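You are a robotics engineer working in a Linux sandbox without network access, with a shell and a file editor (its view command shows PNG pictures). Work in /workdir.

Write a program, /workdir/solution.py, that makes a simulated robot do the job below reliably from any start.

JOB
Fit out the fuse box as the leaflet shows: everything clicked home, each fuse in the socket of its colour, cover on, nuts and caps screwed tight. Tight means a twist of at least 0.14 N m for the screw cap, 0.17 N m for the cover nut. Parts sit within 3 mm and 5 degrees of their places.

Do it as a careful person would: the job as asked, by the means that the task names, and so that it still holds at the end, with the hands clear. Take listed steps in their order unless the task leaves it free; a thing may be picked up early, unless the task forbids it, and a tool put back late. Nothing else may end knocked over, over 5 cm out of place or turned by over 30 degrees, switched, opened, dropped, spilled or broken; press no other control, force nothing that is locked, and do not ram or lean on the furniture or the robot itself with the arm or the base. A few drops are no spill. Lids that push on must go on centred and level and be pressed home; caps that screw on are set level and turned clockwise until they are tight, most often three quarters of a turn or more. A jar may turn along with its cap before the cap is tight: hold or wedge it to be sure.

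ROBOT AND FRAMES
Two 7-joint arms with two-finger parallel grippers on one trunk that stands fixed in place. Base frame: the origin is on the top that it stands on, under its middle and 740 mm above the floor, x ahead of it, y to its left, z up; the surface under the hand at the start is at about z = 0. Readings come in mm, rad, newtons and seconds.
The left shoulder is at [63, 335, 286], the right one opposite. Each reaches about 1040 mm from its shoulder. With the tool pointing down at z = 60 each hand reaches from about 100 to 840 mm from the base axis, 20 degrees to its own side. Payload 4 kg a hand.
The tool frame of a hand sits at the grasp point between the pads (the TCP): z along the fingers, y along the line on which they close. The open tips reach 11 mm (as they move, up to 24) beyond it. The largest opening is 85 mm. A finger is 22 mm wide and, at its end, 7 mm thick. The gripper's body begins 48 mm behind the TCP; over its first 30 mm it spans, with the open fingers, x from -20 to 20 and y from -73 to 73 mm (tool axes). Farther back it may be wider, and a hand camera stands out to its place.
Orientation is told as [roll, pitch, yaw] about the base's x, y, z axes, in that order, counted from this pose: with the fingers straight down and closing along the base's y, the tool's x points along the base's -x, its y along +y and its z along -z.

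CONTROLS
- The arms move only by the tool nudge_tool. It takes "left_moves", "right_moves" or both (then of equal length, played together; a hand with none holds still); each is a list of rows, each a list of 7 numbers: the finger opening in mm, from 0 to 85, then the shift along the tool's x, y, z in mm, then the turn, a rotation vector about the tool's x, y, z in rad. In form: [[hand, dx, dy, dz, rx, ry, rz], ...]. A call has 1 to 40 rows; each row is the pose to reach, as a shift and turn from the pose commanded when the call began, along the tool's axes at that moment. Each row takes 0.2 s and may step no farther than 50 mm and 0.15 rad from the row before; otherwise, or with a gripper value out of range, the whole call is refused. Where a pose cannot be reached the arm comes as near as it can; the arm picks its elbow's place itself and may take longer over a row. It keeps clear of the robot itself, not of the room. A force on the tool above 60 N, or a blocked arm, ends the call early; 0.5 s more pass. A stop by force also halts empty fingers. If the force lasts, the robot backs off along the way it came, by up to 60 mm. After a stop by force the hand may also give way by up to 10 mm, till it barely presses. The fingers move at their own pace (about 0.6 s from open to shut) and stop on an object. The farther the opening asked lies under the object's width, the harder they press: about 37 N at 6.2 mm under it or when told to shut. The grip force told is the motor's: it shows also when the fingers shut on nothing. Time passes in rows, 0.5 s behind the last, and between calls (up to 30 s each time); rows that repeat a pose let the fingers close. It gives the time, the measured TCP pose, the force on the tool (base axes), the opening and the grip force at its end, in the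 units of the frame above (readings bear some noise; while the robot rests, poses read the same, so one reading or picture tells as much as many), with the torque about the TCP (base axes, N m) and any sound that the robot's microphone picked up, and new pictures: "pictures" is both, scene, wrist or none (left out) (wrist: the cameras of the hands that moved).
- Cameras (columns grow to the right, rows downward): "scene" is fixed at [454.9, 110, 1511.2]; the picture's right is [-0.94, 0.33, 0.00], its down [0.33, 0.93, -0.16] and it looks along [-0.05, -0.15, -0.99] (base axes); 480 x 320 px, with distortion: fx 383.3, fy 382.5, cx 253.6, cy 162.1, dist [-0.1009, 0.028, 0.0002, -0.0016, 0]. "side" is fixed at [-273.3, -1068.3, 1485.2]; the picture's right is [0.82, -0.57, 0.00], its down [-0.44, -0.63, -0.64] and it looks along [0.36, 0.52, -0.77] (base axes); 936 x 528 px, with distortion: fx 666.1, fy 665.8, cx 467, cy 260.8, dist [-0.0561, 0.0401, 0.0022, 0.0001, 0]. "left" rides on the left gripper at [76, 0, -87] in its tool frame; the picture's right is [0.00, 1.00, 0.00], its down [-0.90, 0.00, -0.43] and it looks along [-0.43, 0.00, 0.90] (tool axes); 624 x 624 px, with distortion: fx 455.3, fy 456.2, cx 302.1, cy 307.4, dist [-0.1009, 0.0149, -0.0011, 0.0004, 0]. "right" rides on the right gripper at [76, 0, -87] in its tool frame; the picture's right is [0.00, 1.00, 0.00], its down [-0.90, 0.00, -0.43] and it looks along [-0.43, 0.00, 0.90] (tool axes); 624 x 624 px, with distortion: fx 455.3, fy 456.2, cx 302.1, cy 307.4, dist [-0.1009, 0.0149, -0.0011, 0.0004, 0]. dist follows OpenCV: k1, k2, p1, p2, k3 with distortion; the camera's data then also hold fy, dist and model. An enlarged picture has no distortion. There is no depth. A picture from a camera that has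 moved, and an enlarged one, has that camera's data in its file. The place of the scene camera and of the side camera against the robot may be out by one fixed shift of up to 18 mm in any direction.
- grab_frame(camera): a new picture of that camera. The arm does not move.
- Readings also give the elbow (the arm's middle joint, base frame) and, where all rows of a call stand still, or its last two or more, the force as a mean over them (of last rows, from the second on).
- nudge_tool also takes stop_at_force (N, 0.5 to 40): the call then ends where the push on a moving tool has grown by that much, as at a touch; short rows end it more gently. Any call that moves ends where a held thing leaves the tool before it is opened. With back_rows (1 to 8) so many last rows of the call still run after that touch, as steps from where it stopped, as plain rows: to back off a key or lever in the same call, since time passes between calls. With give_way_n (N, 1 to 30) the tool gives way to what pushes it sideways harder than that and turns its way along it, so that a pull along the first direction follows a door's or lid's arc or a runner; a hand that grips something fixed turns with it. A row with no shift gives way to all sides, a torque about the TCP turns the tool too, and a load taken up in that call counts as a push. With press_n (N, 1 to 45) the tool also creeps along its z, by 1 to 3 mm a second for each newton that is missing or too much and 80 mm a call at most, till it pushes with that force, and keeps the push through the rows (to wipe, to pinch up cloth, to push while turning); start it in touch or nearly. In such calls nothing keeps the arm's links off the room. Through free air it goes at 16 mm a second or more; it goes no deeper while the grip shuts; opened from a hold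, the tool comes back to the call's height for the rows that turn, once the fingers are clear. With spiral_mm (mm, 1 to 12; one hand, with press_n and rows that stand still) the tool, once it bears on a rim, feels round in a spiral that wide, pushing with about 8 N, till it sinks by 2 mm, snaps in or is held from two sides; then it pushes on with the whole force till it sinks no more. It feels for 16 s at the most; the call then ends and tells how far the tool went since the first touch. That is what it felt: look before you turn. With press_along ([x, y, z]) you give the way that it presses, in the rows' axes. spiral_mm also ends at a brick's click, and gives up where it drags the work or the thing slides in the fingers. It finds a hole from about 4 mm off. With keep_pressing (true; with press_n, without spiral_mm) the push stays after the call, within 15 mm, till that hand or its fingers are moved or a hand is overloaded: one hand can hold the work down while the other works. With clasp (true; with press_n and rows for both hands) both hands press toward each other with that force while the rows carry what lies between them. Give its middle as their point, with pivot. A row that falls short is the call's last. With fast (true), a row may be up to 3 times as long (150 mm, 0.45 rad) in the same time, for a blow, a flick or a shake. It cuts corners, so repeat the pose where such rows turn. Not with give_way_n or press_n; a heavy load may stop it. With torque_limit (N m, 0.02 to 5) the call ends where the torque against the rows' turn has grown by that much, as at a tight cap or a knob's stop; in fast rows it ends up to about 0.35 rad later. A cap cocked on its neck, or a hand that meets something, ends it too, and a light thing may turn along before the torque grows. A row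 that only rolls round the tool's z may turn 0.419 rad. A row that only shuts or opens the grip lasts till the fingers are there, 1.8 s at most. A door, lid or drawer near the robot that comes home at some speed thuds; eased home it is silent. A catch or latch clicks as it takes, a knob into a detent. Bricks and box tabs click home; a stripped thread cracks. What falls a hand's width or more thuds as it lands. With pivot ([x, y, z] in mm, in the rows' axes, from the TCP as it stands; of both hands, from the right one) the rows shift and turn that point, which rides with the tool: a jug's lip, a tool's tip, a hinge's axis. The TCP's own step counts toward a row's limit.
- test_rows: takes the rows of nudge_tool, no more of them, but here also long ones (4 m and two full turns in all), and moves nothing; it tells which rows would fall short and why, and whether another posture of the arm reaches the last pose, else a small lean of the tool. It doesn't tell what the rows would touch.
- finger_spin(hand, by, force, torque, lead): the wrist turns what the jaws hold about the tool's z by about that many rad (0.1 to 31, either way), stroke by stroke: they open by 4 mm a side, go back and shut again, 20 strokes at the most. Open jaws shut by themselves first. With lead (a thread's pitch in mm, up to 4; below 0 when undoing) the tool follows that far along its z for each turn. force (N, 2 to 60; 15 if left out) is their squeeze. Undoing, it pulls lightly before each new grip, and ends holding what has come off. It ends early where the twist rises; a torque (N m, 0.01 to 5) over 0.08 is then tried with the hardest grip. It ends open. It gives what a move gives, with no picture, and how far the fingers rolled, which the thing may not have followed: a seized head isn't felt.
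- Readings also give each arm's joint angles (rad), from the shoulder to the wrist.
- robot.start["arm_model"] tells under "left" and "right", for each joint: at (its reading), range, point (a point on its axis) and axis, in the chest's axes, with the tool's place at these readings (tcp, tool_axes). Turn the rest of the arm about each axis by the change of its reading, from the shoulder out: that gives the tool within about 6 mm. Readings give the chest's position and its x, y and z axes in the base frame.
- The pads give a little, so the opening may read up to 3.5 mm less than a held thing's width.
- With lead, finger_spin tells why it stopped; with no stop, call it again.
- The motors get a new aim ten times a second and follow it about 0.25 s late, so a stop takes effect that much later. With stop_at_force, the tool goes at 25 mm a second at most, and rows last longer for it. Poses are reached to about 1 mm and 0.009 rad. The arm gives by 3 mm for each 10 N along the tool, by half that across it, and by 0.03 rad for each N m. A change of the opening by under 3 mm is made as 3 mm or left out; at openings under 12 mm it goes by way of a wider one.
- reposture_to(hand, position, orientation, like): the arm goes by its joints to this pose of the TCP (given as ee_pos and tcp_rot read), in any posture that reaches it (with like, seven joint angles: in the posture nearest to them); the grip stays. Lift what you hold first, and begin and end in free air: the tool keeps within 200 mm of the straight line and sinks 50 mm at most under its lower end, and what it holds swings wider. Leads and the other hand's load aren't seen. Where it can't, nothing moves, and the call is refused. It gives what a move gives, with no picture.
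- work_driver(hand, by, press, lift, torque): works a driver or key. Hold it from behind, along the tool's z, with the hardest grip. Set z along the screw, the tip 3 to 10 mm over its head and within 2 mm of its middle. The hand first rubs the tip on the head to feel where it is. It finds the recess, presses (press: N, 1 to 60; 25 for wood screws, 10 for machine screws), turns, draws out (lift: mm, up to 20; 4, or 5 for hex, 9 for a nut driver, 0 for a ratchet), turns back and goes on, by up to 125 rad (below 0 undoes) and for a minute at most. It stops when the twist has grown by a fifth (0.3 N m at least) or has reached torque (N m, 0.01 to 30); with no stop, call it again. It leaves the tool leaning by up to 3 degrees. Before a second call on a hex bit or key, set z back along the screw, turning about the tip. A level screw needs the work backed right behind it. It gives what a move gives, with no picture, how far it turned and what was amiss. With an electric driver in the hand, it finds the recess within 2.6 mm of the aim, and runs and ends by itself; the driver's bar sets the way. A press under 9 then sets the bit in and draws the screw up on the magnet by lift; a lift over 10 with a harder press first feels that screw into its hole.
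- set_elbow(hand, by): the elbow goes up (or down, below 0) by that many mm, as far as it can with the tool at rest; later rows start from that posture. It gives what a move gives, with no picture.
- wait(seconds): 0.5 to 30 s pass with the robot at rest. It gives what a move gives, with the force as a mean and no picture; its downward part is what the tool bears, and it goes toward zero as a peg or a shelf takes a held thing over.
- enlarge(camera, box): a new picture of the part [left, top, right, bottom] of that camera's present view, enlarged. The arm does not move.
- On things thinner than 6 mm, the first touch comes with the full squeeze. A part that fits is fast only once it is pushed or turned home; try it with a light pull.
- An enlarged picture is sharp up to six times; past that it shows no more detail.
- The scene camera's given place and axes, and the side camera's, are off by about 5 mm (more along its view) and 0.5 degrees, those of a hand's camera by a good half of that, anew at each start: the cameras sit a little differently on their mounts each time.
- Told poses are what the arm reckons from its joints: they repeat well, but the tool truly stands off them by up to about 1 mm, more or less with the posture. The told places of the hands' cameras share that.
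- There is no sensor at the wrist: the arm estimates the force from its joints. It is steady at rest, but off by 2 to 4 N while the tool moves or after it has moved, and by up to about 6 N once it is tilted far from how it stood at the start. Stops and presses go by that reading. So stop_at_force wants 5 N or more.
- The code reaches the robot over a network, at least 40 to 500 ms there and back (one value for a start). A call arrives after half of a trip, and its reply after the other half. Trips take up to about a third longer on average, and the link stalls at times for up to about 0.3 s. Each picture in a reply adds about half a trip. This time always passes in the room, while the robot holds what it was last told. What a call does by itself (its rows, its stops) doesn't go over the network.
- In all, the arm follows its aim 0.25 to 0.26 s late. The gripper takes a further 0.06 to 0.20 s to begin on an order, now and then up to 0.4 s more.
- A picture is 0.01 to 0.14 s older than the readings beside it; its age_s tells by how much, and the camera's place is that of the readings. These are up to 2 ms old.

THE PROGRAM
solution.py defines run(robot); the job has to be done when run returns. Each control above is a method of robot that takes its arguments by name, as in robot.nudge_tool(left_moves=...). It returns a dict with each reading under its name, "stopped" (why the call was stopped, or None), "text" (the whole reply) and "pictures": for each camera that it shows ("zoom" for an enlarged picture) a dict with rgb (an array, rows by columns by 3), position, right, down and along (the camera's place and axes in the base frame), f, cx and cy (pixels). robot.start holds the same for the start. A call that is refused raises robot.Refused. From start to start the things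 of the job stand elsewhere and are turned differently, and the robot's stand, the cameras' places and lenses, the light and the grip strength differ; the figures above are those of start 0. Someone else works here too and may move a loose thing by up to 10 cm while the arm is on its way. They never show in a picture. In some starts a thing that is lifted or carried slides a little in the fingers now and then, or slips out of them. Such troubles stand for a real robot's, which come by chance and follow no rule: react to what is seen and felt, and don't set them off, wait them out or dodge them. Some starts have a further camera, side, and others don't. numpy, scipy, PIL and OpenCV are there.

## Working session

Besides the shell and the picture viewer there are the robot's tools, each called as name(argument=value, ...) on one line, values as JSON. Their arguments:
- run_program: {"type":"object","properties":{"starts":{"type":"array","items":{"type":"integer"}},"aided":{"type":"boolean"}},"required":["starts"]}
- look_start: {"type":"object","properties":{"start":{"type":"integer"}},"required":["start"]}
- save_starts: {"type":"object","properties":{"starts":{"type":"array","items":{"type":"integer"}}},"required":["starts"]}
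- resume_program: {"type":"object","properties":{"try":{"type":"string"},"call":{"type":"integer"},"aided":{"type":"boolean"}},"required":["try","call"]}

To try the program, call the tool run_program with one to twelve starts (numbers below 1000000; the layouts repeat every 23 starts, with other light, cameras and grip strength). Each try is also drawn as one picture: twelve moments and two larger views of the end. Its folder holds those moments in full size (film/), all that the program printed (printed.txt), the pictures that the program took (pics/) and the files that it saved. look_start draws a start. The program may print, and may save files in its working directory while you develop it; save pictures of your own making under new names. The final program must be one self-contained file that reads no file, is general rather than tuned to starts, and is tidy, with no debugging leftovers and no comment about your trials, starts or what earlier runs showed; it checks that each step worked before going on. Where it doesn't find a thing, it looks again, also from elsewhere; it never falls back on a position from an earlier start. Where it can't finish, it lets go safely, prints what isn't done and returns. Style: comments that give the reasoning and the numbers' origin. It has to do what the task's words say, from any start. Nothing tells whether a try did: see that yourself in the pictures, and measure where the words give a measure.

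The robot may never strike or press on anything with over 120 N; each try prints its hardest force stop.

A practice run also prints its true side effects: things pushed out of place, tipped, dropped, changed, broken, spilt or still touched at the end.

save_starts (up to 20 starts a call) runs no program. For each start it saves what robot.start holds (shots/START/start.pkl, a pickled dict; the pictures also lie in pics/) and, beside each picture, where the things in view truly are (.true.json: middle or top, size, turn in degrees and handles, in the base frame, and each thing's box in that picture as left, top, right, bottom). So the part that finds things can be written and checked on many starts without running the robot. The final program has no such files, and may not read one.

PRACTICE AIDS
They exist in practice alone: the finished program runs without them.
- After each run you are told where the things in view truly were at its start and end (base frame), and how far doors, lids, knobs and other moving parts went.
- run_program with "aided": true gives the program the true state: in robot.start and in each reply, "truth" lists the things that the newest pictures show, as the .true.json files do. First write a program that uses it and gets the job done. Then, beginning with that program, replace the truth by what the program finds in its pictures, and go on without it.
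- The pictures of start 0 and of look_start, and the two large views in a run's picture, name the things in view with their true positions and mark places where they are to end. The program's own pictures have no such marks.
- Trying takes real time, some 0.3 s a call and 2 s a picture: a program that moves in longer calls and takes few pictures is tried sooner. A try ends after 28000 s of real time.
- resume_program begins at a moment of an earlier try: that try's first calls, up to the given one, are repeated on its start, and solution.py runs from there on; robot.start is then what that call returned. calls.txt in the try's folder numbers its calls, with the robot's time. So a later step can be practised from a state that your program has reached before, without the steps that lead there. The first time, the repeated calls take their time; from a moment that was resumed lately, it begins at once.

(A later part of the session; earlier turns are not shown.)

```bash
cd /workdir; cat src/c_hand.py; cat tmp/kin.py; cat tmp/build.sh
```

```text
# ------------------------------------------------------------------- the hand and its grips

PAD_HALF_WIDTH = 11.0
WIDEST = 85.0


def tip_reach(opening):
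    """How far the fingertips stand beyond the TCP.  They swing on 57 mm links, which gives
    the stated 11 mm when wide open and 24 mm at most."""
    return np.sqrt(57.15 ** 2 - (opening / 2 - 6) ** 2) - 32.98


def hand_balls(opening):
    """The gripper and its camera as balls (x, y, z, radius) in the tool's frame, measured
    from pictures that one hand took of the other."""
    y, tip = opening / 2, tip_reach(opening)
    finger = ([(x, y + 3.5, tip - 3.5, 3.5) for x in (-8, 0, 8)]
              + [(x, y + 6.5, tip - back, 6.5) for x in (-5.5, 5.5) for back in (12, 21, 30)]
              + [(x, y + 10, tip - 41, 10) for x in (-8, 8)]
              + [(x, y + 20, tip - 51, 13) for x in (-7, 7)]
              + [(0, 50, -68, 21), (0, 22, -68, 21), (0, 20, -95, 25), (57, 26, -150, 22)])
    mirrored = [(x, -y, z, r) for x, y, z, r in finger]
    body = [(-38, 0, -100, 20), (48, 0, -102, 18), (80, 0, -98, 21), (57, 0, -150, 22)]
    wrist = [(0, 0, z, 41) for z in range(-125, -280, -35)]
    return np.array(finger + mirrored + body + wrist, float)


class Grip:
    """A way to hold a part: the tool's pose in the part's frame, and the opening there."""

    def __init__(self, T, width, fits):
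        self.T, self.width = T, width
        self.fits = fits  # whether the part can be put into the box in this grip


def grips_across(shape, axis, width, half, floor, top, fit_tips=None, at=0.0, widest_lean=180):
    """Grips that close along the part's x or y axis (0 or 1), in steps of 15 degrees round it.

    The pads take the faces within half of the middle and between the heights floor and top,
    as deep as they can while their corners stay 1.5 mm inside: then the part can lie on any
    of these sides with the fingers clear of the bench.  Straight from above, with the tips
    at the height fit_tips, is the grip in which it goes into the box.
    """
    closing = np.eye(3)[axis]
    sideways = np.cross(closing, UP)
    grips = []
    for lean in range(-165, 181, 15):
        if abs(lean) > widest_lean:
            continue
        s, c = np.round([np.sin(np.radians(lean)), np.cos(np.radians(lean))], 9)
        u = -np.sign(s) * (half - PAD_HALF_WIDTH * abs(c) - 1.5)
        z = (floor + top) / 2 - np.sign(c) * ((top - floor) / 2 - PAD_HALF_WIDTH * abs(s) - 1.5)
        fits = lean == 0 and fit_tips is not None
        tips = at * closing + u * sideways + (fit_tips if fits else z) * UP
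        along = -s * sideways - c * UP
        # More than 46 mm behind the tips the fingers' links close in on the part.
        tips = tips - along * max(0, ((tips - shape.skin) @ along).max() - 46)
        for y in (closing, -closing):
            R = np.c_[np.cross(y, along), y, along]
            grips.append(Grip(pose(tips - tip_reach(width) * along, R), width, fits))
    return grips


UPRIGHT, UPSIDE_DOWN = np.eye(3), turn(1, np.pi)
ON_SIDES = [turn(1, np.pi / 2), turn(1, -np.pi / 2)]
ON_ENDS = [turn(0, np.pi / 2), turn(0, -np.pi / 2)]


class Kind:
    """A kind of loose part.

    rests: the ways in which it can lie on the bench.
    symmetry: how many turns about its axis leave it the same (24 stands for round).
    seat: the height of its foot when it is home; rim: that at which its foot meets the edge
    of its place if it is off centre.
    """

    def __init__(self, name, count, shape, colour, rests, symmetry, grips, seat, rim, push, pitch=0):
        self.name, self.count, self.shape, self.colour = name, count, shape, colour
        self.symmetry, self.grips = symmetry, grips
        self.seat, self.rim, self.push, self.pitch = seat, rim, push, pitch
        self.is_round = symmetry > 2
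        # Each rest as a pose with the middle over the origin and the lowest point on the bench.
        corners = np.vstack(shape.corners())
        self.rests = [pose([*-(R @ shape.centre)[:2], -(corners @ R[2]).min()], R) for R in rests]

    def __repr__(self):
        return self.name


def round_kind(name, count, shape, colour, width, floor, fit_tips, **home):
    grips = grips_across(shape, 1, width, width / 2, floor, shape.high[2], fit_tips)
    return Kind(name, count, shape, colour, [UPRIGHT, ON_SIDES[0], UPSIDE_DOWN], 24, grips, **home)


def bar_kind(name, colour):
    shape = bar_shape(colour)
    # The pocket's wall comes up to 5 mm of the bar's height; the tips stay 3 mm over it.
    grips = grips_across(shape, 0, 14, 20, 0, 20, fit_tips=8) + grips_across(shape, 1, 64, 7, 0, 20)
    return Kind(name, 1, shape, colour, [UPRIGHT, ON_SIDES[0], ON_ENDS[0], UPSIDE_DOWN], 2, grips,
                seat=FLOOR + 0.6, rim=21.3, push=30)


def module_kind(name, colour, control):
    shape = module_shape(colour, control)
    # Between its neighbours a module can only be held by its nose, just over the shoulders.
    grips = (grips_across(shape, 1, 45, 18, 45, 67, fit_tips=47, widest_lean=90)
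             + grips_across(shape, 0, 36, 18, 12, 50))
    return Kind(name, 1, shape, colour, [UPRIGHT, *ON_SIDES, *ON_ENDS, UPSIDE_DOWN], 1, grips,
                seat=19, rim=26, push=28)


def lever(colour):
    return block(15, 3.5, (67, 76), colour, (0, -10.5))


GROMMET_KIND = round_kind("grommet", 3, GROMMET, BLACK, 25, 0, 7, seat=FLOOR + 0.6, rim=21.7, push=32)
NEUTRAL_BAR, EARTH_BAR = bar_kind("neutral bar", BLUE), bar_kind("earth bar", GREEN)
MODULES = [  # from left to right, as in the leaflet
    module_kind("main switch", RED, lever(BLACK)),
    module_kind("earth-leakage breaker", WHITE, lever(BLUE)),
    module_kind("timer", BLACK, drum(7.5, (67, 73), WHITE, (0, -8))),
    module_kind("bell transformer", YELLOW, block(13, 8, film(67), ANY, (0, -11)))]
FUSES = {colour: round_kind(name + " fuse", 1, fuse_shape(colour), colour, 21, 14, 35.5,
                            seat=38, rim=71.7, push=8)
         for colour, name in ((GREEN, "green"), (RED, "red"), (BLUE, "blue"), (YELLOW, "yellow"))}
COVER_KIND = Kind("cover", 1, COVER, WHITE, [UPRIGHT], 1,
                  grips_across(COVER, 1, 14, 35, 52, 70, fit_tips=54, at=10, widest_lean=0),
                  seat=16.8, rim=25, push=15)
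NUT_KIND = round_kind("nut", 2, NUT, YELLOW, 24.7, 0, 3.5, seat=68.6, rim=78.9, push=6, pitch=1.25)
CAP_KIND = round_kind("cap", 4, CAP, WHITE, 34, 0, 14, seat=62, rim=71.7, push=6, pitch=3)
KINDS = [GROMMET_KIND, EARTH_BAR, NEUTRAL_BAR, *MODULES, *FUSES.values(), COVER_KIND, NUT_KIND, CAP_KIND]


class Part(Thing):
    def __init__(self, kind, T, quality=0.0):
        super().__init__(kind.shape, T)
        self.kind, self.quality = kind, quality
        self.installed = False


import numpy as np
from scipy.spatial.transform import Rotation as Rot
def rot(axis,a):
    a=np.asarray(a,float); c,s=np.cos(a),np.sin(a); R=np.zeros(a.shape+(3,3)); i,j=(axis+1)%3,(axis+2)%3
    R[...,axis,axis]=1; R[...,i,i]=c; R[...,j,j]=c; R[...,j,i]=s; R[...,i,j]=-s
    return R
class Kin:
    def __init__(s,start,h):
        m=start['arm_model'][h]; chest=np.array(start['chest position'])
        P=np.array(m['point'])+chest; A=np.array(m['axis']); A/=np.linalg.norm(A,axis=1)[:,None]
        R=np.eye(3); t=np.zeros(3); P0=[];A0=[]
        for i in range(7):
            P0.append(R@P[i]+t); A0.append(R@A[i]); Ri=Rot.from_rotvec(-A[i]*m['at'][i]).as_matrix()
            t=t+R@(P[i]-Ri@P[i]); R=R@Ri
        s.P=np.array(P0+[R@(np.array(m['tcp'])+chest)+t]); s.ax=np.abs(A0).argmax(1); s.sg=np.sign(np.array(A0)[range(7),s.ax])
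        s.T=np.round(R@np.array(m['tool_axes']).T); s.lim=np.array(m['range'])
        s.S=np.r_[s.P[0,:2],s.P[1,2]]; s.L1=s.P[3,2]-s.P[1,2]; s.L2=s.P[5,2]-s.P[3,2]; s.L3=s.P[7,2]-s.P[5,2]
    def fk(s,q):
        q=np.atleast_2d(q); n=len(q); R=np.tile(np.eye(3),(n,1,1)); pts=np.zeros((n,8,3)); axs=np.zeros((n,7,3)); pts[:,0]=s.P[0]
        for i in range(7):
            axs[:,i]=R[:,:,s.ax[i]]*s.sg[i]; R=R@rot(s.ax[i],q[:,i]*s.sg[i]); pts[:,i+1]=pts[:,i]+R@(s.P[i+1]-s.P[i])
        return pts,axs,R@s.T
    def polish(s,q,p,R,it=3):
        q=q.copy()
        for _ in range(it):
            pts,axs,Rq=s.fk(q)
            e=np.c_[(p-pts[:,7])/300,Rot.from_matrix(R@Rq.transpose(0,2,1)).as_rotvec()]
            J=np.concatenate([np.cross(axs,pts[:,7:]-pts[:,:7])/300,axs],2)
            q+=(J@np.linalg.solve(J.transpose(0,2,1)@J+1e-4*np.eye(6),e[...,None]))[...,0]
        return q,np.linalg.norm(e,axis=1)*300
    def ik(s,p,R,sw=np.radians(np.arange(-90,91,10))):
        W=p-s.L3*R[:,2]; d=W-s.S; D=np.linalg.norm(d); u=d/D
        c4=(D*D-s.L1**2-s.L2**2)/(2*s.L1*s.L2)
        if abs(c4)>1: return np.zeros((0,7)),np.zeros(0)
        q4=np.arccos(c4); a=(s.L1**2+D*D-s.L2**2)/(2*D); r=np.sqrt(s.L1**2-a*a)
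        up=np.array([0,0,1.])-u[2]*u; up/=np.linalg.norm(up); side=np.cross(u,up)
        v=np.cos(sw)[:,None]*up+np.sin(sw)[:,None]*side
        z=(a*u+r*v)/s.L1; y=np.cross(v,u); R3=np.stack([np.cross(y,z),y,z],2)
        Rw=(R3@rot(1,q4)).transpose(0,2,1)@R@s.T.T
        def zyz(M,f):
            return np.c_[np.arctan2(f*M[:,1,2],f*M[:,0,2]),f*np.arccos(np.clip(M[:,2,2],-1,1)),np.arctan2(f*M[:,2,1],-f*M[:,2,0])]
        q=np.vstack([np.c_[zyz(R3,f),np.full(len(sw),q4),zyz(Rw,g)] for f in(1,-1) for g in(1,-1)])*s.sg
        return q,np.tile(sw,4)
    def margin(s,q): return np.minimum(q-s.lim[:,0],s.lim[:,1]-q)
    def swivel(s,q):
        pts=s.fk(q)[0][0]; u=pts[5]-s.S; u/=np.linalg.norm(u); up=np.array([0,0,1.])-u[2]*u; up/=np.linalg.norm(up); e=pts[3]-s.S
        return np.degrees(np.arctan2(e@np.cross(u,up),e@up))
#!/bin/bash
cd /workdir; cat src/[a-z]_*.py > tmp/sol.py
```

```bash
cd /workdir; cat src/d_vision.py; cat tmp/vt.py
```

```text
# -------------------------------------------------------------------------------- vision

class Camera:
    """What has been learnt about one hand's camera."""

    def __init__(self):
        self.mount = np.eye(4)  # its true pose relative to the told one
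        self.wood_tints = []

    def colours(self, rgb):
        """For each colour class, how well each pixel fits it (0 to 1), and the same for wood.

        Exposure and colour cast vary, so the bench's wood is the reference.  In log ratios,
        red = log R/G and blue = log B/G, wood lies at (0.25, -0.31) from a neutral grey; the
        limits are set between the spreads of the parts' faces in pictures of all lightings.
        """
        r, g, b = np.moveaxis(np.log(cv2.GaussianBlur(rgb.astype(np.float32), (0, 0), 0.8) + 3), 2, 0)
        red, blue = r - g, b - g
        woody = (red > 0.17) & (red < 0.45) & (np.abs(red + blue + 0.07) < 0.12) & (g > 3.4)
        if woody.mean() > 0.15 or not self.wood_tints:
            self.wood_tints.append([np.median(red[woody]), np.median(blue[woody])])
        tint = np.median(self.wood_tints, 0).astype(np.float32)
        red, blue = red - tint[0] + 0.25, blue - tint[1] - 0.31
        warmth, yellowness = red - blue, -red - blue
        wood = (np.abs(warmth - 0.56) < 0.2) & (np.abs(yellowness - 0.06) < 0.09) & (g > 3.2)
        light = g - np.median(g[wood] if wood.mean() > 0.02 else g - 0.6)

        maps = np.full((ANY + 1,) + g.shape, 0.5, np.float32)
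        maps[RED] = ramp(red, 0.36, 0.5) * ramp(-yellowness, 0.12, 0.3)
        maps[GREEN] = ramp(-red, 0.08, 0.2) * ramp(-blue, -0.02, 0.12)
        maps[BLUE] = ramp(blue, 0.06, 0.18)
        maps[YELLOW] = ramp(yellowness, 0.11, 0.19) * ramp(red, -0.16, -0.06)
        plain = 1 - maps[:WHITE].max(0)
        grey = plain * ramp(-warmth, -0.4, -0.25)
        # A white part's shaded sides are grey: they count neither for it nor against it.
        maps[WHITE] = grey * (0.5 + 0.5 * ramp(light, 0.05, 0.4))
        maps[BLACK] = np.maximum(grey * ramp(-light, -0.45, -0.15), plain * ramp(-light, 0.7, 1.1))
        return maps, wood


class View:
    """One picture, undistorted.  in_front are the robot's own balls at that moment."""

    def __init__(self, picture, camera, in_front):
        self.focal = np.array([picture["f"], picture["fy"]])
        self.middle = np.array([picture["cx"], picture["cy"]])
        K = np.array([[self.focal[0], 0, self.middle[0]], [0, self.focal[1], self.middle[1]], [0, 0, 1]])
        rgb = cv2.undistort(picture["rgb"], K, np.array(picture["dist"]))
        self.size = np.array(rgb.shape[1::-1])
        self.smooth = cv2.GaussianBlur(rgb.astype(np.float32), (0, 0), 0.7)
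        self.maps, self.wood = camera.colours(rgb)
        axes = np.c_[picture["right"], picture["down"], picture["along"]]
        self.told = pose(picture["position"], Rotation.from_matrix(axes).as_matrix())
        self.camera, self.in_front = camera, in_front
        self.blocked = np.zeros(rgb.shape[:2], np.uint8)
        sphere = unit(np.array([p for p in itertools.product((-1, 0, 1), repeat=3) if any(p)]))
        for ball in in_front:
            self.paint(self.blocked, ball[:3] + (ball[3] * 1.05 + 0.5) * sphere)

    @property
    def T(self):
        return self.told @ self.camera.mount

    @property
    def eye(self):
        return self.T[:3, 3]

    def depth(self, points):
        return (points - self.eye) @ self.T[:3, 2]

    def project(self, points):
        T = self.T
        local = (points - T[:3, 3]) @ T[:3, :3]
        return local[..., :2] / np.maximum(local[..., 2:], 1) * self.focal + self.middle

    def on_level(self, pixels, height):
        """Where the rays through pixels come down to a height."""
        xy = (np.asarray(pixels, float) - self.middle) / self.focal
        rays = np.concatenate([xy, np.ones(xy.shape[:-1] + (1,))], -1) @ self.T[:3, :3].T
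        return self.eye + rays * (height - self.eye[2]) / np.minimum(rays[..., 2:], -1e-3)

    def lookup(self, pixels):
        """Array indices of pixels, and whether they lie in the picture."""
        inside = ((pixels > 2) & (pixels < self.size - 3)).all(-1)
        ij = np.clip(pixels + 0.5, 0, self.size - 1).astype(int)
        return (ij[..., 1], ij[..., 0]), inside

    def open_to(self, points):
        """Whether points are in the picture and not behind the robot."""
        index, inside = self.lookup(self.project(points))
        return inside & (self.blocked[index] == 0)

    def paint(self, mask, points):
        """Fill the picture of the convex hull of points."""
        points = points[self.depth(points) > 15]
        if len(points) > 2:
            pixels = np.clip(self.project(points), -5000, 5000).round().astype(np.int32)
            cv2.fillConvexPoly(mask, cv2.convexHull(pixels), 1)

    def taken_by(self, things):
        """Mask of the pixels that show the robot or one of things."""
        mask = np.zeros_like(self.blocked)
        for thing in things:
            for corners in thing.shape.corners():
                self.paint(mask, placed(thing.T, corners))
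        return (cv2.dilate(mask, np.ones((5, 5), np.uint8)) | self.blocked) > 0

    def unhidden(self, points, things):
        """Whether the lines of sight to points pass all things, tried at growing steps."""
        steps = np.array([1.5, 3, 5, 8, 12, 17, 23, 30, 39, 50, 63, 80, 100])
        probes = points[:, None] + unit(self.eye - points)[:, None] * steps[:, None]
        seen = self.open_to(points)
        for thing in things:
            seen[seen] = thing.distance(probes[seen], 0.01).min(1, initial=1) > -0.05
        return seen

    def nearest_edges(self, pixels, normals, reach):
        """Offsets along normals to the most likely edge within reach, and whether there is one."""
        steps = np.arange(-reach - 1, reach + 1.01, 0.5)
        line = pixels[:, None] + steps[:, None] * normals[:, None]
        along = normals[:, None, ::-1] * [1, -1]
        profile = np.mean([cv2.remap(self.smooth, (line + o * along).astype(np.float32), None,
                                     cv2.INTER_LINEAR) for o in (-1.5, 0, 1.5)], 0)
        # Contrast per pixel, relative to the brightness there; grain stays under 0.04.
        slope = length(profile[:, 2:] - profile[:, :-2]) / (profile.mean((1, 2)) + 25)[:, None]
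        before, here, after = slope[:, :-2], slope[:, 1:-1], slope[:, 2:]
        peaks = np.where((here >= after) & (here > before), here, 0)
        steps = steps[2:-2]
        best = (np.minimum(peaks, 0.25) * np.exp(-1.4 * (steps / reach) ** 2)).argmax(1)
        at = np.arange(len(best)), best
        bend = np.minimum(before[at] - 2 * here[at] + after[at], -1e-9)
        return steps[best] + 0.25 * (before[at] - after[at]) / bend, peaks[at] > 0.05


ON_BENCH = np.array([20, 20, 0.4, 1e-4, 1e-4, 0.5])  # spreads for fit_edges: shifts, then turns
LEVEL = np.array([10, 10, 3, 0.004, 0.004, 0.05])
LOOSE = np.array([10, 10, 10, 0.3, 0.3, 0.3])


def fit_edges(views, shape, T, spread, reaches=(5, 3, 2), others=(), axes=np.eye(3)):
    """Move a shape so that its edges lie on those of the pictures.

    spread is how far it may be from T, as standard deviations along and about axes.
    Returns the pose and the share of its visible edges that were found within a pixel.
    """
    moved, support = np.zeros(6), 0.0
    for reach in reaches:
        centre = placed(T, shape.centre)
        J, offsets, found = [], [], []
        for view in views:
            points, directions = shape.outline(placed(inverse(T), view.eye))
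            points, directions = placed(T, points), directions @ T[:3, :3].T
            seen = view.unhidden(points, [Thing(shape, T), *others])
            points, directions = points[seen], directions[seen]
            if len(points) < 8:
                continue
            pixels = view.project(points)
            normals = unit(view.project(points + 0.1 * directions) - pixels + 1e-9)[:, ::-1] * [1, -1]
            motions = [*axes.T, *(np.cross(a, points - centre) for a in axes.T)]
            J.append(np.transpose([((view.project(points + 1e-4 * m) - pixels) * normals).sum(1) * 1e4
                                   for m in motions]))
            offset, ok = view.nearest_edges(pixels, normals, reach)
            offsets.append(offset)
            found.append(ok)
        if not J:
            return T, 0.0
        J, offsets, found = np.vstack(J), np.concatenate(offsets), np.concatenate(found)
        # The edges' errors go together, so all of them count as one reading good to 0.15 px.
        step, weight = np.zeros(6), 1 / (0.15 ** 2 * len(J))
        for scale in (reach, reach / 2, reach / 3, reach / 4):
            w = weight * found / (1 + ((offsets - J @ step) / scale) ** 2) ** 2
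            step = np.linalg.solve(J.T * w @ J + np.diag(spread ** -2.0),
                                   J.T * w @ offsets - moved / spread ** 2)
        moved += step
        T = twisted(T, centre, axes @ step[:3], axes @ step[3:])
        support = np.mean(found & (np.abs(offsets - J @ step) < 1))
    return T, support


def colour_match(view, shape, T, ignored):
    """For poses T: by how many pixels the shape's colours outweigh other ones where it would
    appear, how many of its pixels can be judged, and how many it covers."""
    points = placed(T, shape.skin)
    normals = shape.normal @ np.swapaxes(T[..., :3, :3], -1, -2)
    facing = np.maximum((normals * (view.eye - points)).sum(-1), 0)
    area = shape.area * facing * view.focal.prod() / np.maximum(view.depth(points), 20) ** 3
    # The light comes from above: the colours of upright faces are less sure.
    area = area * (0.5 + 0.5 * np.maximum(normals[..., 2], 0)) * (shape.skin_colour != ANY)
    index, inside = view.lookup(view.project(points))
    judged = area * (inside & ~ignored[index])
    fit = 2 * view.maps[(shape.skin_colour, *index)] - 1
    return (judged * fit).sum(-1), judged.sum(-1), area.sum(-1)


def blobs(mask, smallest):
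    """The pixels (column, row) of each connected patch of at least the smallest area."""
    count, labels, stats, _ = cv2.connectedComponentsWithStats(mask.astype(np.uint8))
    return [np.argwhere(labels == i)[:, ::-1] for i in range(1, count) if stats[i, 4] >= smallest]


def seeds(view, kind, ignored, wanted):
    """Places (x, y) on the bench where a patch of its colour suggests a part of this kind."""
    mask = cv2.morphologyEx(((view.maps[kind.colour] > 0.55) & ~ignored).astype(np.uint8),
                            cv2.MORPH_OPEN, np.ones((2, 2), np.uint8))
    size = np.sort(kind.shape.high - kind.shape.low)
    places = []
    for patch in blobs(mask, 15):
        points = view.on_level(patch, size[0] / 2)
        points = points[wanted(points)]
        if len(points) == 0:
            continue
        area = len(points) * (view.depth(points.mean(0)) / view.focal[0]) ** 2
        if area < 0.12 * size[0] * size[1]:
            continue
        # A patch too large for one part may be several that touch: try it cell by cell.
        pitch = 1e5 if area < 1.8 * size[1] * size[2] else 0.8 * size[1]
        _, cell, counts = np.unique((points[:, :2] - points[:, :2].min(0)) // pitch, axis=0,
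                                    return_inverse=True, return_counts=True)
        places += [points[cell.ravel() == i, :2].mean(0)
                   for i in np.flatnonzero(counts > 0.3 * counts.max())]
    return places


def match_at(view, kind, place, ignored, others):
    """The part of this kind that best explains the picture near a place on the bench, with the
    number of pixels that it explains; or (None, 0)."""
    shape, candidates = kind.shape, []
    around = np.array([(x, y, 0) for x in (-1, 0, 1) for y in (-1, 0, 1)])
    for rest in kind.rests:
        spins = not (kind.is_round and abs(rest[2, 2]) > 0.9)
        # The place was reckoned for a patch at the height of half the least size.
        ray = np.r_[place, (shape.high - shape.low).min() / 2] - view.eye
        at = (view.eye + ray * (placed(rest, shape.centre)[2] - view.eye[2]) / ray[2]) * [1, 1, 0]
        yaws, stride = circle(24) if spins else np.zeros(1), 0.25 * shape.radius
        for halving in range(5):
            T = pose((at + stride * around)[:, None], turn(2, yaws)) @ rest
            scores = colour_match(view, shape, T, ignored)[0]
            i, j = np.unravel_index(scores.argmax(), scores.shape)
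            at, stride = at + stride * around[i], stride * 0.55
            yaws = yaws[j] + np.array([0, -0.17, 0.17] if spins else [0]) * 0.6 ** halving
        candidates.append((scores[i, j], T[i, j]))
    best, most = None, 0
    for score, T in candidates:
        if score < max(10, 0.6 * max(c[0] for c in candidates)):
            continue
        reach = np.clip(2.5 * view.focal[0] / view.depth(T[:3, 3]), 3, 9)  # 2.5 mm
        T, support = fit_edges([view], shape, T, ON_BENCH, (reach, 3, 2), others)
        score, judged, whole = colour_match(view, shape, T, ignored)
        if judged > 0.65 * whole and score * support ** 2 > most:
            best, most = Part(kind, T, support * ramp(score / judged, 0.05, 0.45)), score * support ** 2
    return best, most


GOOD = 0.5  # true matches come out over 0.6, chance ones under 0.4


def find_parts(view, kinds, known, wanted):
    """Parts of these kinds that lie on the bench in a picture, apart from the known things.
    wanted tells for points whether to search there."""
    ignored = view.taken_by(known)
    matches = [match_at(view, kind, place, ignored, known)
               for kind in kinds for place in seeds(view, kind, ignored, wanted)]
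    parts = []
    for part, _ in sorted(matches, key=lambda m: -m[1]):
        if part and part.quality > GOOD:
            _, judged, whole = colour_match(view, part.shape, part.T, ignored)
            if judged > 0.6 * whole:  # else a better match has explained these pixels
                parts.append(part)
                ignored = ignored | view.taken_by([part])
    return parts


def find_box(view):
    """The box's pose, by the blue and green floors of its two bar pockets; or None."""
    def pockets(colour):
        return [view.on_level(patch, FLOOR).mean(0) for patch in
                blobs(cv2.dilate(((view.maps[colour] > 0.5) & (view.blocked == 0)).astype(np.uint8),
                                 np.ones((5, 5), np.uint8)), 200)]

    best, most = None, GOOD
    for blue, green in itertools.product(pockets(BLUE), pockets(GREEN)):
        if abs(length(green - blue) - 2 * POCKET_X) < 14:
            R = turn(2, np.arctan2(*(green - blue)[1::-1]))
            T = pose(((green + blue) / 2 - RAIL_Y * R[:, 1]) * [1, 1, 0], R)
            T, support = fit_edges([view], BOX, T, LEVEL * [1, 1, 2, 1, 1, 1], (10, 7, 5, 3, 2))
            if support > most:
                best, most = T, support
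    return best


import sys,pickle,json,time
sys.path.insert(0,'/workdir/tmp')
from sol import *
np.set_printoptions(precision=2,suppress=True,linewidth=170)
def rpy(r): return Rotation.from_euler('xyz',r).as_matrix()@TOOL_DOWN
def handballs(p,R,op):
    b=hand_balls(op); return np.c_[placed(pose(p,R),b[:,:3]),b[:,3]]
def startview(n,h,cam=None):
    st=pickle.load(open(f'/workdir/shots/{n}/start.pkl','rb'))
    return View(st['pictures'][h],cam or Camera(),handballs(st[h+'_ee_pos'],rpy(st[h+'_tcp_rot']),85))
def shotview(s,cam=None): return View(s['pic'],cam or Camera(),handballs(*s['pose'],s['opening']))
PAL=np.array([[0,0,255],[0,255,0],[255,0,0],[0,220,255],[255,255,255],[120,0,120]])
def classim(v):
    im=(v.maps[:6,...,None]*PAL[:,None,None]).max(0); im[v.wood]=np.maximum(im[v.wood],[20,50,70]); return im.astype(np.uint8)
def draw(v,things,k=1,mask=True):
    im=np.clip(v.smooth[:,:,::-1],0,255).astype(np.uint8).copy()
    if mask:
        c,_=cv2.findContours(v.blocked,cv2.RETR_LIST,cv2.CHAIN_APPROX_NONE); cv2.drawContours(im,c,-1,(0,255,0),1)
    im=cv2.resize(im,None,fx=k,fy=k,interpolation=cv2.INTER_CUBIC)
    for t in things:
        P=placed(t.T,t.shape.outline(placed(inverse(t.T),v.eye))[0]); P=P[v.unhidden(P,things)]
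        for u in ((v.project(P)+.5)*k-.5).round().astype(int): im[u[1]:u[1]+1+(k>1),u[0]:u[0]+1+(k>1)]=(255,0,255)
        if hasattr(t,'kind'): u=(v.project(t.centre)*k).astype(int); cv2.putText(im,'%s %.2f'%(t.kind.name[:9],t.quality),(int(u[0])-20,int(u[1])-14*k),0,.42,(255,255,0),1)
    return im
def sheet(ims,nc,sz=None,out='/workdir/tmp/m.png'):
    if sz: ims=[cv2.resize(i,(sz,sz),interpolation=cv2.INTER_AREA) for i in ims]
    ims=list(ims)+[ims[0]*0]*(-len(ims)%nc); cv2.imwrite(out,np.vstack([np.hstack(ims[i:i+nc]) for i in range(0,len(ims),nc)]))
```

```bash
cd /workdir; cat tmp/mot.py tmp/exp.py; cat tmp/e5.py; ls runs/007_start1 runs/012_start0; cat shots/0/pics/*left*.true.json | head -c 2500
```

```text
import numpy as np, cv2, pickle, json, time
from scipy.spatial.transform import Rotation as Rot
np.set_printoptions(precision=2,suppress=True,linewidth=150)
R0=np.diag([-1.,1.,-1.])
def rpy2R(r): return Rot.from_euler('xyz',r).as_matrix()@R0
def R2rpy(R): return Rot.from_matrix(R@R0.T).as_euler('xyz')
CAMP=np.array([76.,0,-87]); CAMR=np.array([[0,1,0],[-0.9031,0,-0.4295],[-0.4295,0,0.9031]]).T
def campose(target,dist,yaw,lean):
    R=rpy2R([0,0.4439-lean,yaw]); along=R@CAMR[:,2]
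    return np.array(target,float)-dist*along-R@CAMP,R
class Bot:
    def __init__(s,robot,start=None):
        s.r=robot; s.last=robot.start; s.K={h:Kin(start or robot.start,h) for h in('left','right')}
        s.open={h:85. for h in s.K}; s.t0=time.time(); s.shots={}
    def pose(s,h): return np.array(s.last[h+'_ee_pos'],float), rpy2R(s.last[h+'_tcp_rot'])
    def q(s,h): return np.array(s.last[h+'_joint angles'])
    def ik(s,h,p,R):
        K=s.K[h]; q,_=K.ik(np.array(p,float),R,np.zeros(1))
        q=q[np.abs(q[:,2])<1]
        ok=K.margin(q).min(1)>0.03
        if not ok.any(): return None
        q=q[ok]; return q[np.abs(q[:,4]).argmin()]
    def natural(s,h,xy):
        d=np.array(xy[:2])-s.K[h].S[:2]; return np.arctan2(d[1],d[0])+np.pi
    def rep(s,h,p,R):
        q=s.ik(h,p,R); s.last=s.r.reposture_to(hand=h,position=[float(x) for x in p],orientation=R2rpy(R).tolist(),like=q.tolist()); s.log(h,'rep')
    def log(s,h,tag):
        L=s.last; print('%.1f/%.0f'%(L['time_s'],time.time()-s.t0),tag,h[0],L[h+'_ee_pos'],L[h+'_tcp_rot'],'F',L[h+'_force'],'op',L[h+'_opening'],L[h+'_finger_force'],'sw %.0f'%s.K[h].swivel(s.q(h)),L['stopped'] or '',{k:v for k,v in L.items() if not k.startswith(('left_','right_','chest')) and k not in('text','pictures','time_s','stopped','truth') and 'joints allow' not in k} or '')
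    def play(s,h,P,Rs,hold=0,**k):
        for i in range(0,len(P),40-hold):
            p0,Ra=s.pose(h); rows=[]; prev=np.zeros(3)
            for p,R in zip(P[i:i+40-hold],Rs[i:i+40-hold]):
                rv=Rot.from_matrix(Ra.T@R).as_rotvec(); a=np.linalg.norm(rv)
                if a>1e-6:
                    alt=rv*(1-2*np.pi/a)
                    if np.linalg.norm(alt-prev)<np.linalg.norm(rv-prev): rv=alt
                prev=rv; rows.append([float(s.open[h])]+np.r_[Ra.T@(p-p0),rv].tolist())
            s.last=s.r.nudge_tool(**{h+'_moves':rows+[rows[-1]]*hold},**k)
        return s.last
    def line(s,h,p,R=None,op=None,step=45,hold=0,tag='line',**k):
        p0,Ra=s.pose(h); p=np.array(p,float); R=Ra if R is None else R
        if op is not None: s.open[h]=op
        rv=Rot.from_matrix(Ra.T@R).as_rotvec(); n=max(1,int(np.ceil(max(np.linalg.norm(p-p0)/step,np.linalg.norm(rv)/0.14))))
        t=(np.arange(n)+1)/n
        s.play(h,[p0+(p-p0)*x for x in t],[Ra@Rot.from_rotvec(rv*x).as_matrix() for x in t],hold,**k); s.log(h,tag); return s.last
    def move(s,h,p,R,op=None,speed=1.,**k):
        K=s.K[h]; p=np.array(p,float); p0,Ra=s.pose(h); q1=s.ik(h,p,R); q0=s.ik(h,p0,Ra)
        if q1 is None: print('unreachable',h,p); return None
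        if q0 is None: q0=s.q(h)
        if op is not None: s.open[h]=op
        def path(n):
            t=np.linspace(0,1,n+1)[:,None]; pts,_,Rs=K.fk(q0+(q1-q0)*t); P=pts[:,7]
            P=P+(1-t)*(p0-P[0])+t*(p-P[-1]); Rs[-1]=R; Rs[0]=Ra
            return P,Rs
        for n in range(1,200):
            P,Rs=path(n); rv=Rot.from_matrix(Ra.T@Rs).as_rotvec()
            if np.linalg.norm(np.diff(P,axis=0),axis=1).max()<48*speed and Rot.from_matrix(Rs[:-1].transpose(0,2,1)@Rs[1:]).magnitude().max()<0.13*speed and np.abs(q1-q0).max()/n<0.5: break
        if speed>1: k['fast']=True
        s.play(h,P[1:],Rs[1:],**k); s.log(h,'move n=%d dq=%.2f'%(n,np.abs(s.q(h)-q1).max())); return s.last
    def keep(s,h,tag,pic=None):
        pic=pic or s.last['pictures'][h]; s.shots[tag]=dict(pic=pic,hand=h,pose=s.pose(h),q=s.q(h),opening=s.last[h+'_opening'],allq={a:s.q(a) for a in s.K}); pickle.dump(s.shots,open('shots.pkl','wb'))
    def zoom(s,h,size,tag):
        z=s.r.enlarge(camera=h,box=[302-size//2,307-size//2,302+size//2,307+size//2])['pictures']['zoom']; s.keep(h,tag,z)
def reach(w): return 11+np.sqrt(57.15**2-(w/2-6)**2)-43.98
def B(X,Y,z): return np.array([373.96+Y,-35.27-X,z])
def D(yaw): return rpy2R([0,0,yaw])
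Z=np.array([0,0,1.])
class Exp(Bot):
    def rep(s,h,p,R):
        K=s.K[h]; p=np.array(p,float); q,sw=K.ik(p,R); m=K.margin(q).min(1)
        c=2*np.abs(sw)+20*np.maximum(0,0.3-m)+0.3*np.abs(q-s.q(h)).max(1)+2*(np.abs(q[:,2])>1.6); q=K.polish(q[[c.argmin()]],p,R)[0][0]
        s.last=s.r.reposture_to(hand=h,position=p.tolist(),orientation=R2rpy(R).tolist(),like=q.tolist()); s.log(h,'rep')
    def grab(s,h,tag): s.keep(h,tag,s.r.grab_frame(camera=h)['pictures'][h])
    def still(s,h,n,tag,op=None,**k):
        if op is not None: s.open[h]=op
        s.last=s.r.nudge_tool(**{h+'_moves':[[s.open[h],0,0,0,0,0,0]]*n},**k); s.log(h,tag)
    def pick(s,h,p,R,w,tag,H=170):
        p=np.array(p,float); s.rep(h,[p[0],p[1],H],R); s.line(h,p+25*Z,R,op=min(85,w+18),pictures='wrist'); s.keep(h,tag+'_pre'); s.line(h,p,R,step=15)
        s.still(h,1,'close',op=0,pictures='wrist'); s.keep(h,tag+'_grip'); s.line(h,[p[0],p[1],H],R,pictures='wrist'); s.keep(h,tag+'_lift')
    def put(s,h,p,R,w,tag,presses,H=170,above=14):
        s.rep(h,[p[0],p[1],H],R); s.line(h,p+(above+10)*Z,R); s.line(h,p+above*Z,R,pictures='wrist'); s.keep(h,tag+'_hover')
        print('  goal',p)
        s.line(h,p-3*Z,R,step=3,stop_at_force=6,tag='touch')
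        for k in presses: s.still(h,4,'press %s'%k,**k)
        s.grab(h,tag+'_in')
    def leave(s,h,w,tag,H=170):
        s.still(h,1,'open',op=w+10); p,R=s.pose(h); s.line(h,[p[0],p[1],H],R,pictures='wrist'); s.keep(h,tag+'_done')
def run(robot):
    b=Exp(robot); h='right'
    b.rep('left',[380,300,300],D(2.5))
    p=np.array([400,-100,260.]); R=D(2.6); b.rep(h,p,R); C=[p,R]
    def err(tag):
        m,Rm=b.pose(h); e=m-C[0]; print('%.1f'%b.last['time_s'],tag,e,Rot.from_matrix(Rm@C[1].T).as_rotvec()*1000,b.last[h+'_force']); return e
    def go(d,n=1,hold=0,**k):
        d=np.array(d,float); r=R.T@d; rows=[[85]+(r*(i+1)/n).tolist()+[0,0,0] for i in range(n)]
        b.last=robot.nudge_tool(right_moves=rows+rows[-1:]*hold,**k); C[0]=C[0]+d; return err('go %s hold %d %s'%(d,hold,k or ''))
    err('rep'); go([0,0,0]); go([0,0,0],hold=3)
    go([0,0,-60],2); go([0,0,0]); go([0,0,0],hold=3)
    for i in range(4): go([0,0,-6])
    for i in range(3): go([0,0,-6],3,stop_at_force=6)
    go([0,0,60],2)
    for d in([.5,0,0],[.5,0,0],[0,.5,0],[0,.5,0],[-.5,-.5,0],[-.5,-.5,0],[2,1,0],[-2,-1,0]): go(d)
    for d in([20,10,-20],[-20,-10,-20],[0,0,40]):
        go(d); goal=C[0].copy()
        for i in range(3):
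            m=b.pose(h)[0]; go(np.r_[(goal-m)[:2],-3]); print('   off goal',(b.pose(h)[0]-goal)[:2])
    for a in(-2.,2.):
        n=5; b.last=robot.nudge_tool(right_moves=[[85,0,0,0,0,0,a*(i+1)/n] for i in range(n)]); print(b.last['time_s'],b.q(h),b.last['stopped'])
    print(b.last['text'])
runs/007_start1:
calls.txt
film
film.png
pics
printed.txt
shots.pkl
solution.py

runs/012_start0:
calls.txt
film
film.png
pics
printed.txt
shots.pkl
solution.py
{"time_s": 0.0, "things": [{"name": "bottle fuse", "centre": [518.0, -553.0, 25.0], "size": [21.0, 21.0, 50.0], "yaw": -115.0, "tilt": 0, "foot_top_z": [0.0, 50.0]}, {"name": "bottle fuse", "centre": [341.0, -336.0, 25.0], "size": [21.0, 21.0, 50.0], "yaw": 7.0, "tilt": 0, "foot_top_z": [0.0, 50.0]}, {"name": "bottle fuse", "centre": [427.0, -522.0, 25.0], "size": [21.0, 21.0, 50.0], "yaw": 135.0, "tilt": 0, "foot_top_z": [0.0, 50.0]}, {"name": "bottle fuse", "centre": [226.0, -461.0, 25.0], "size": [21.0, 21.0, 50.0], "yaw": 143.0, "tilt": 0, "foot_top_z": [0.0, 50.0]}, {"name": "fuse box cover", "centre": [380.0, 267.0, 35.0], "size": [261.0, 211.0, 70.0], "yaw": -90.0, "tilt": 0, "foot_top_z": [0.0, 70.0], "box": [375, -35, 643, 224]}, {"name": "screw cap", "centre": [534.0, -198.0, 17.0], "size": [34.0, 34.0, 34.0], "yaw": 4.0, "tilt": 0, "foot_top_z": [0.0, 34.0], "box": [43, 239, 84, 276]}, {"name": "screw cap", "centre": [304.0, -253.0, 17.0], "size": [34.0, 34.0, 34.0], "yaw": 141.0, "tilt": 0, "foot_top_z": [0.0, 34.0], "box": [-28, 1, -10, 39]}, {"name": "screw cap", "centre": [375.0, -271.0, 17.0], "size": [34.0, 34.0, 34.0], "yaw": 158.0, "tilt": 0, "foot_top_z": [0.0, 34.0], "box": [-34, 82, -12, 120]}, {"name": "screw cap", "centre": [517.0, -368.0, 17.0], "size": [34.0, 34.0, 34.0], "yaw": -155.0, "tilt": 0, "foot_top_z":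 [0.0, 34.0]}, {"name": "main switch", "centre": [325.0, -406.0, 38.0], "size": [36.0, 82.0, 76.0], "yaw": -105.0, "tilt": 0, "foot_top_z": [0.0, 76.0]}, {"name": "earth-leakage breaker", "centre": [337.0, -534.0, 18.0], "size": [36.0, 82.0, 76.0], "yaw": 85.0, "tilt": 90, "foot_top_z": [0.0, 36.0]}, {"name": "staircase timer", "centre": [677.0, -311.0, 18.0], "size": [36.0, 82.0, 73.0], "yaw": -161.0, "tilt": 90, "foot_top_z": [0.0, 36.0], "box": [-34, 336, 53, 409]}, {"name": "bell transformer", "centre": [182.0, -281.0, 18.0], "size": [36.0, 82.0, 67.0], "yaw": -60.0, "tilt": 90, "foot_top_z": [0.0, 36.0]}, {"name": "neutral bar", "centre": [194.0, -160.0, 7.0], "size": [14.0, 64.0, 27.0], "yaw": -126.0, "tilt": 90, "foot_top_z": [0.0, 14.0]}, {"name": "earth bar", "centre": [205.0, -51.0, 7.0], "size": [14.0, 64.0, 27.0], "yaw": -73.0, "tilt": 90, "foot_top_z": [0.0, 14.0]}, {"name": "cable grommet", "centre": [129.0, 8.0, 13.0], "size": [25.0, 25.0, 26.0], "yaw": -136.0, "tilt": 0, "foot_top_z": [0.0, 26.0]}]}
```

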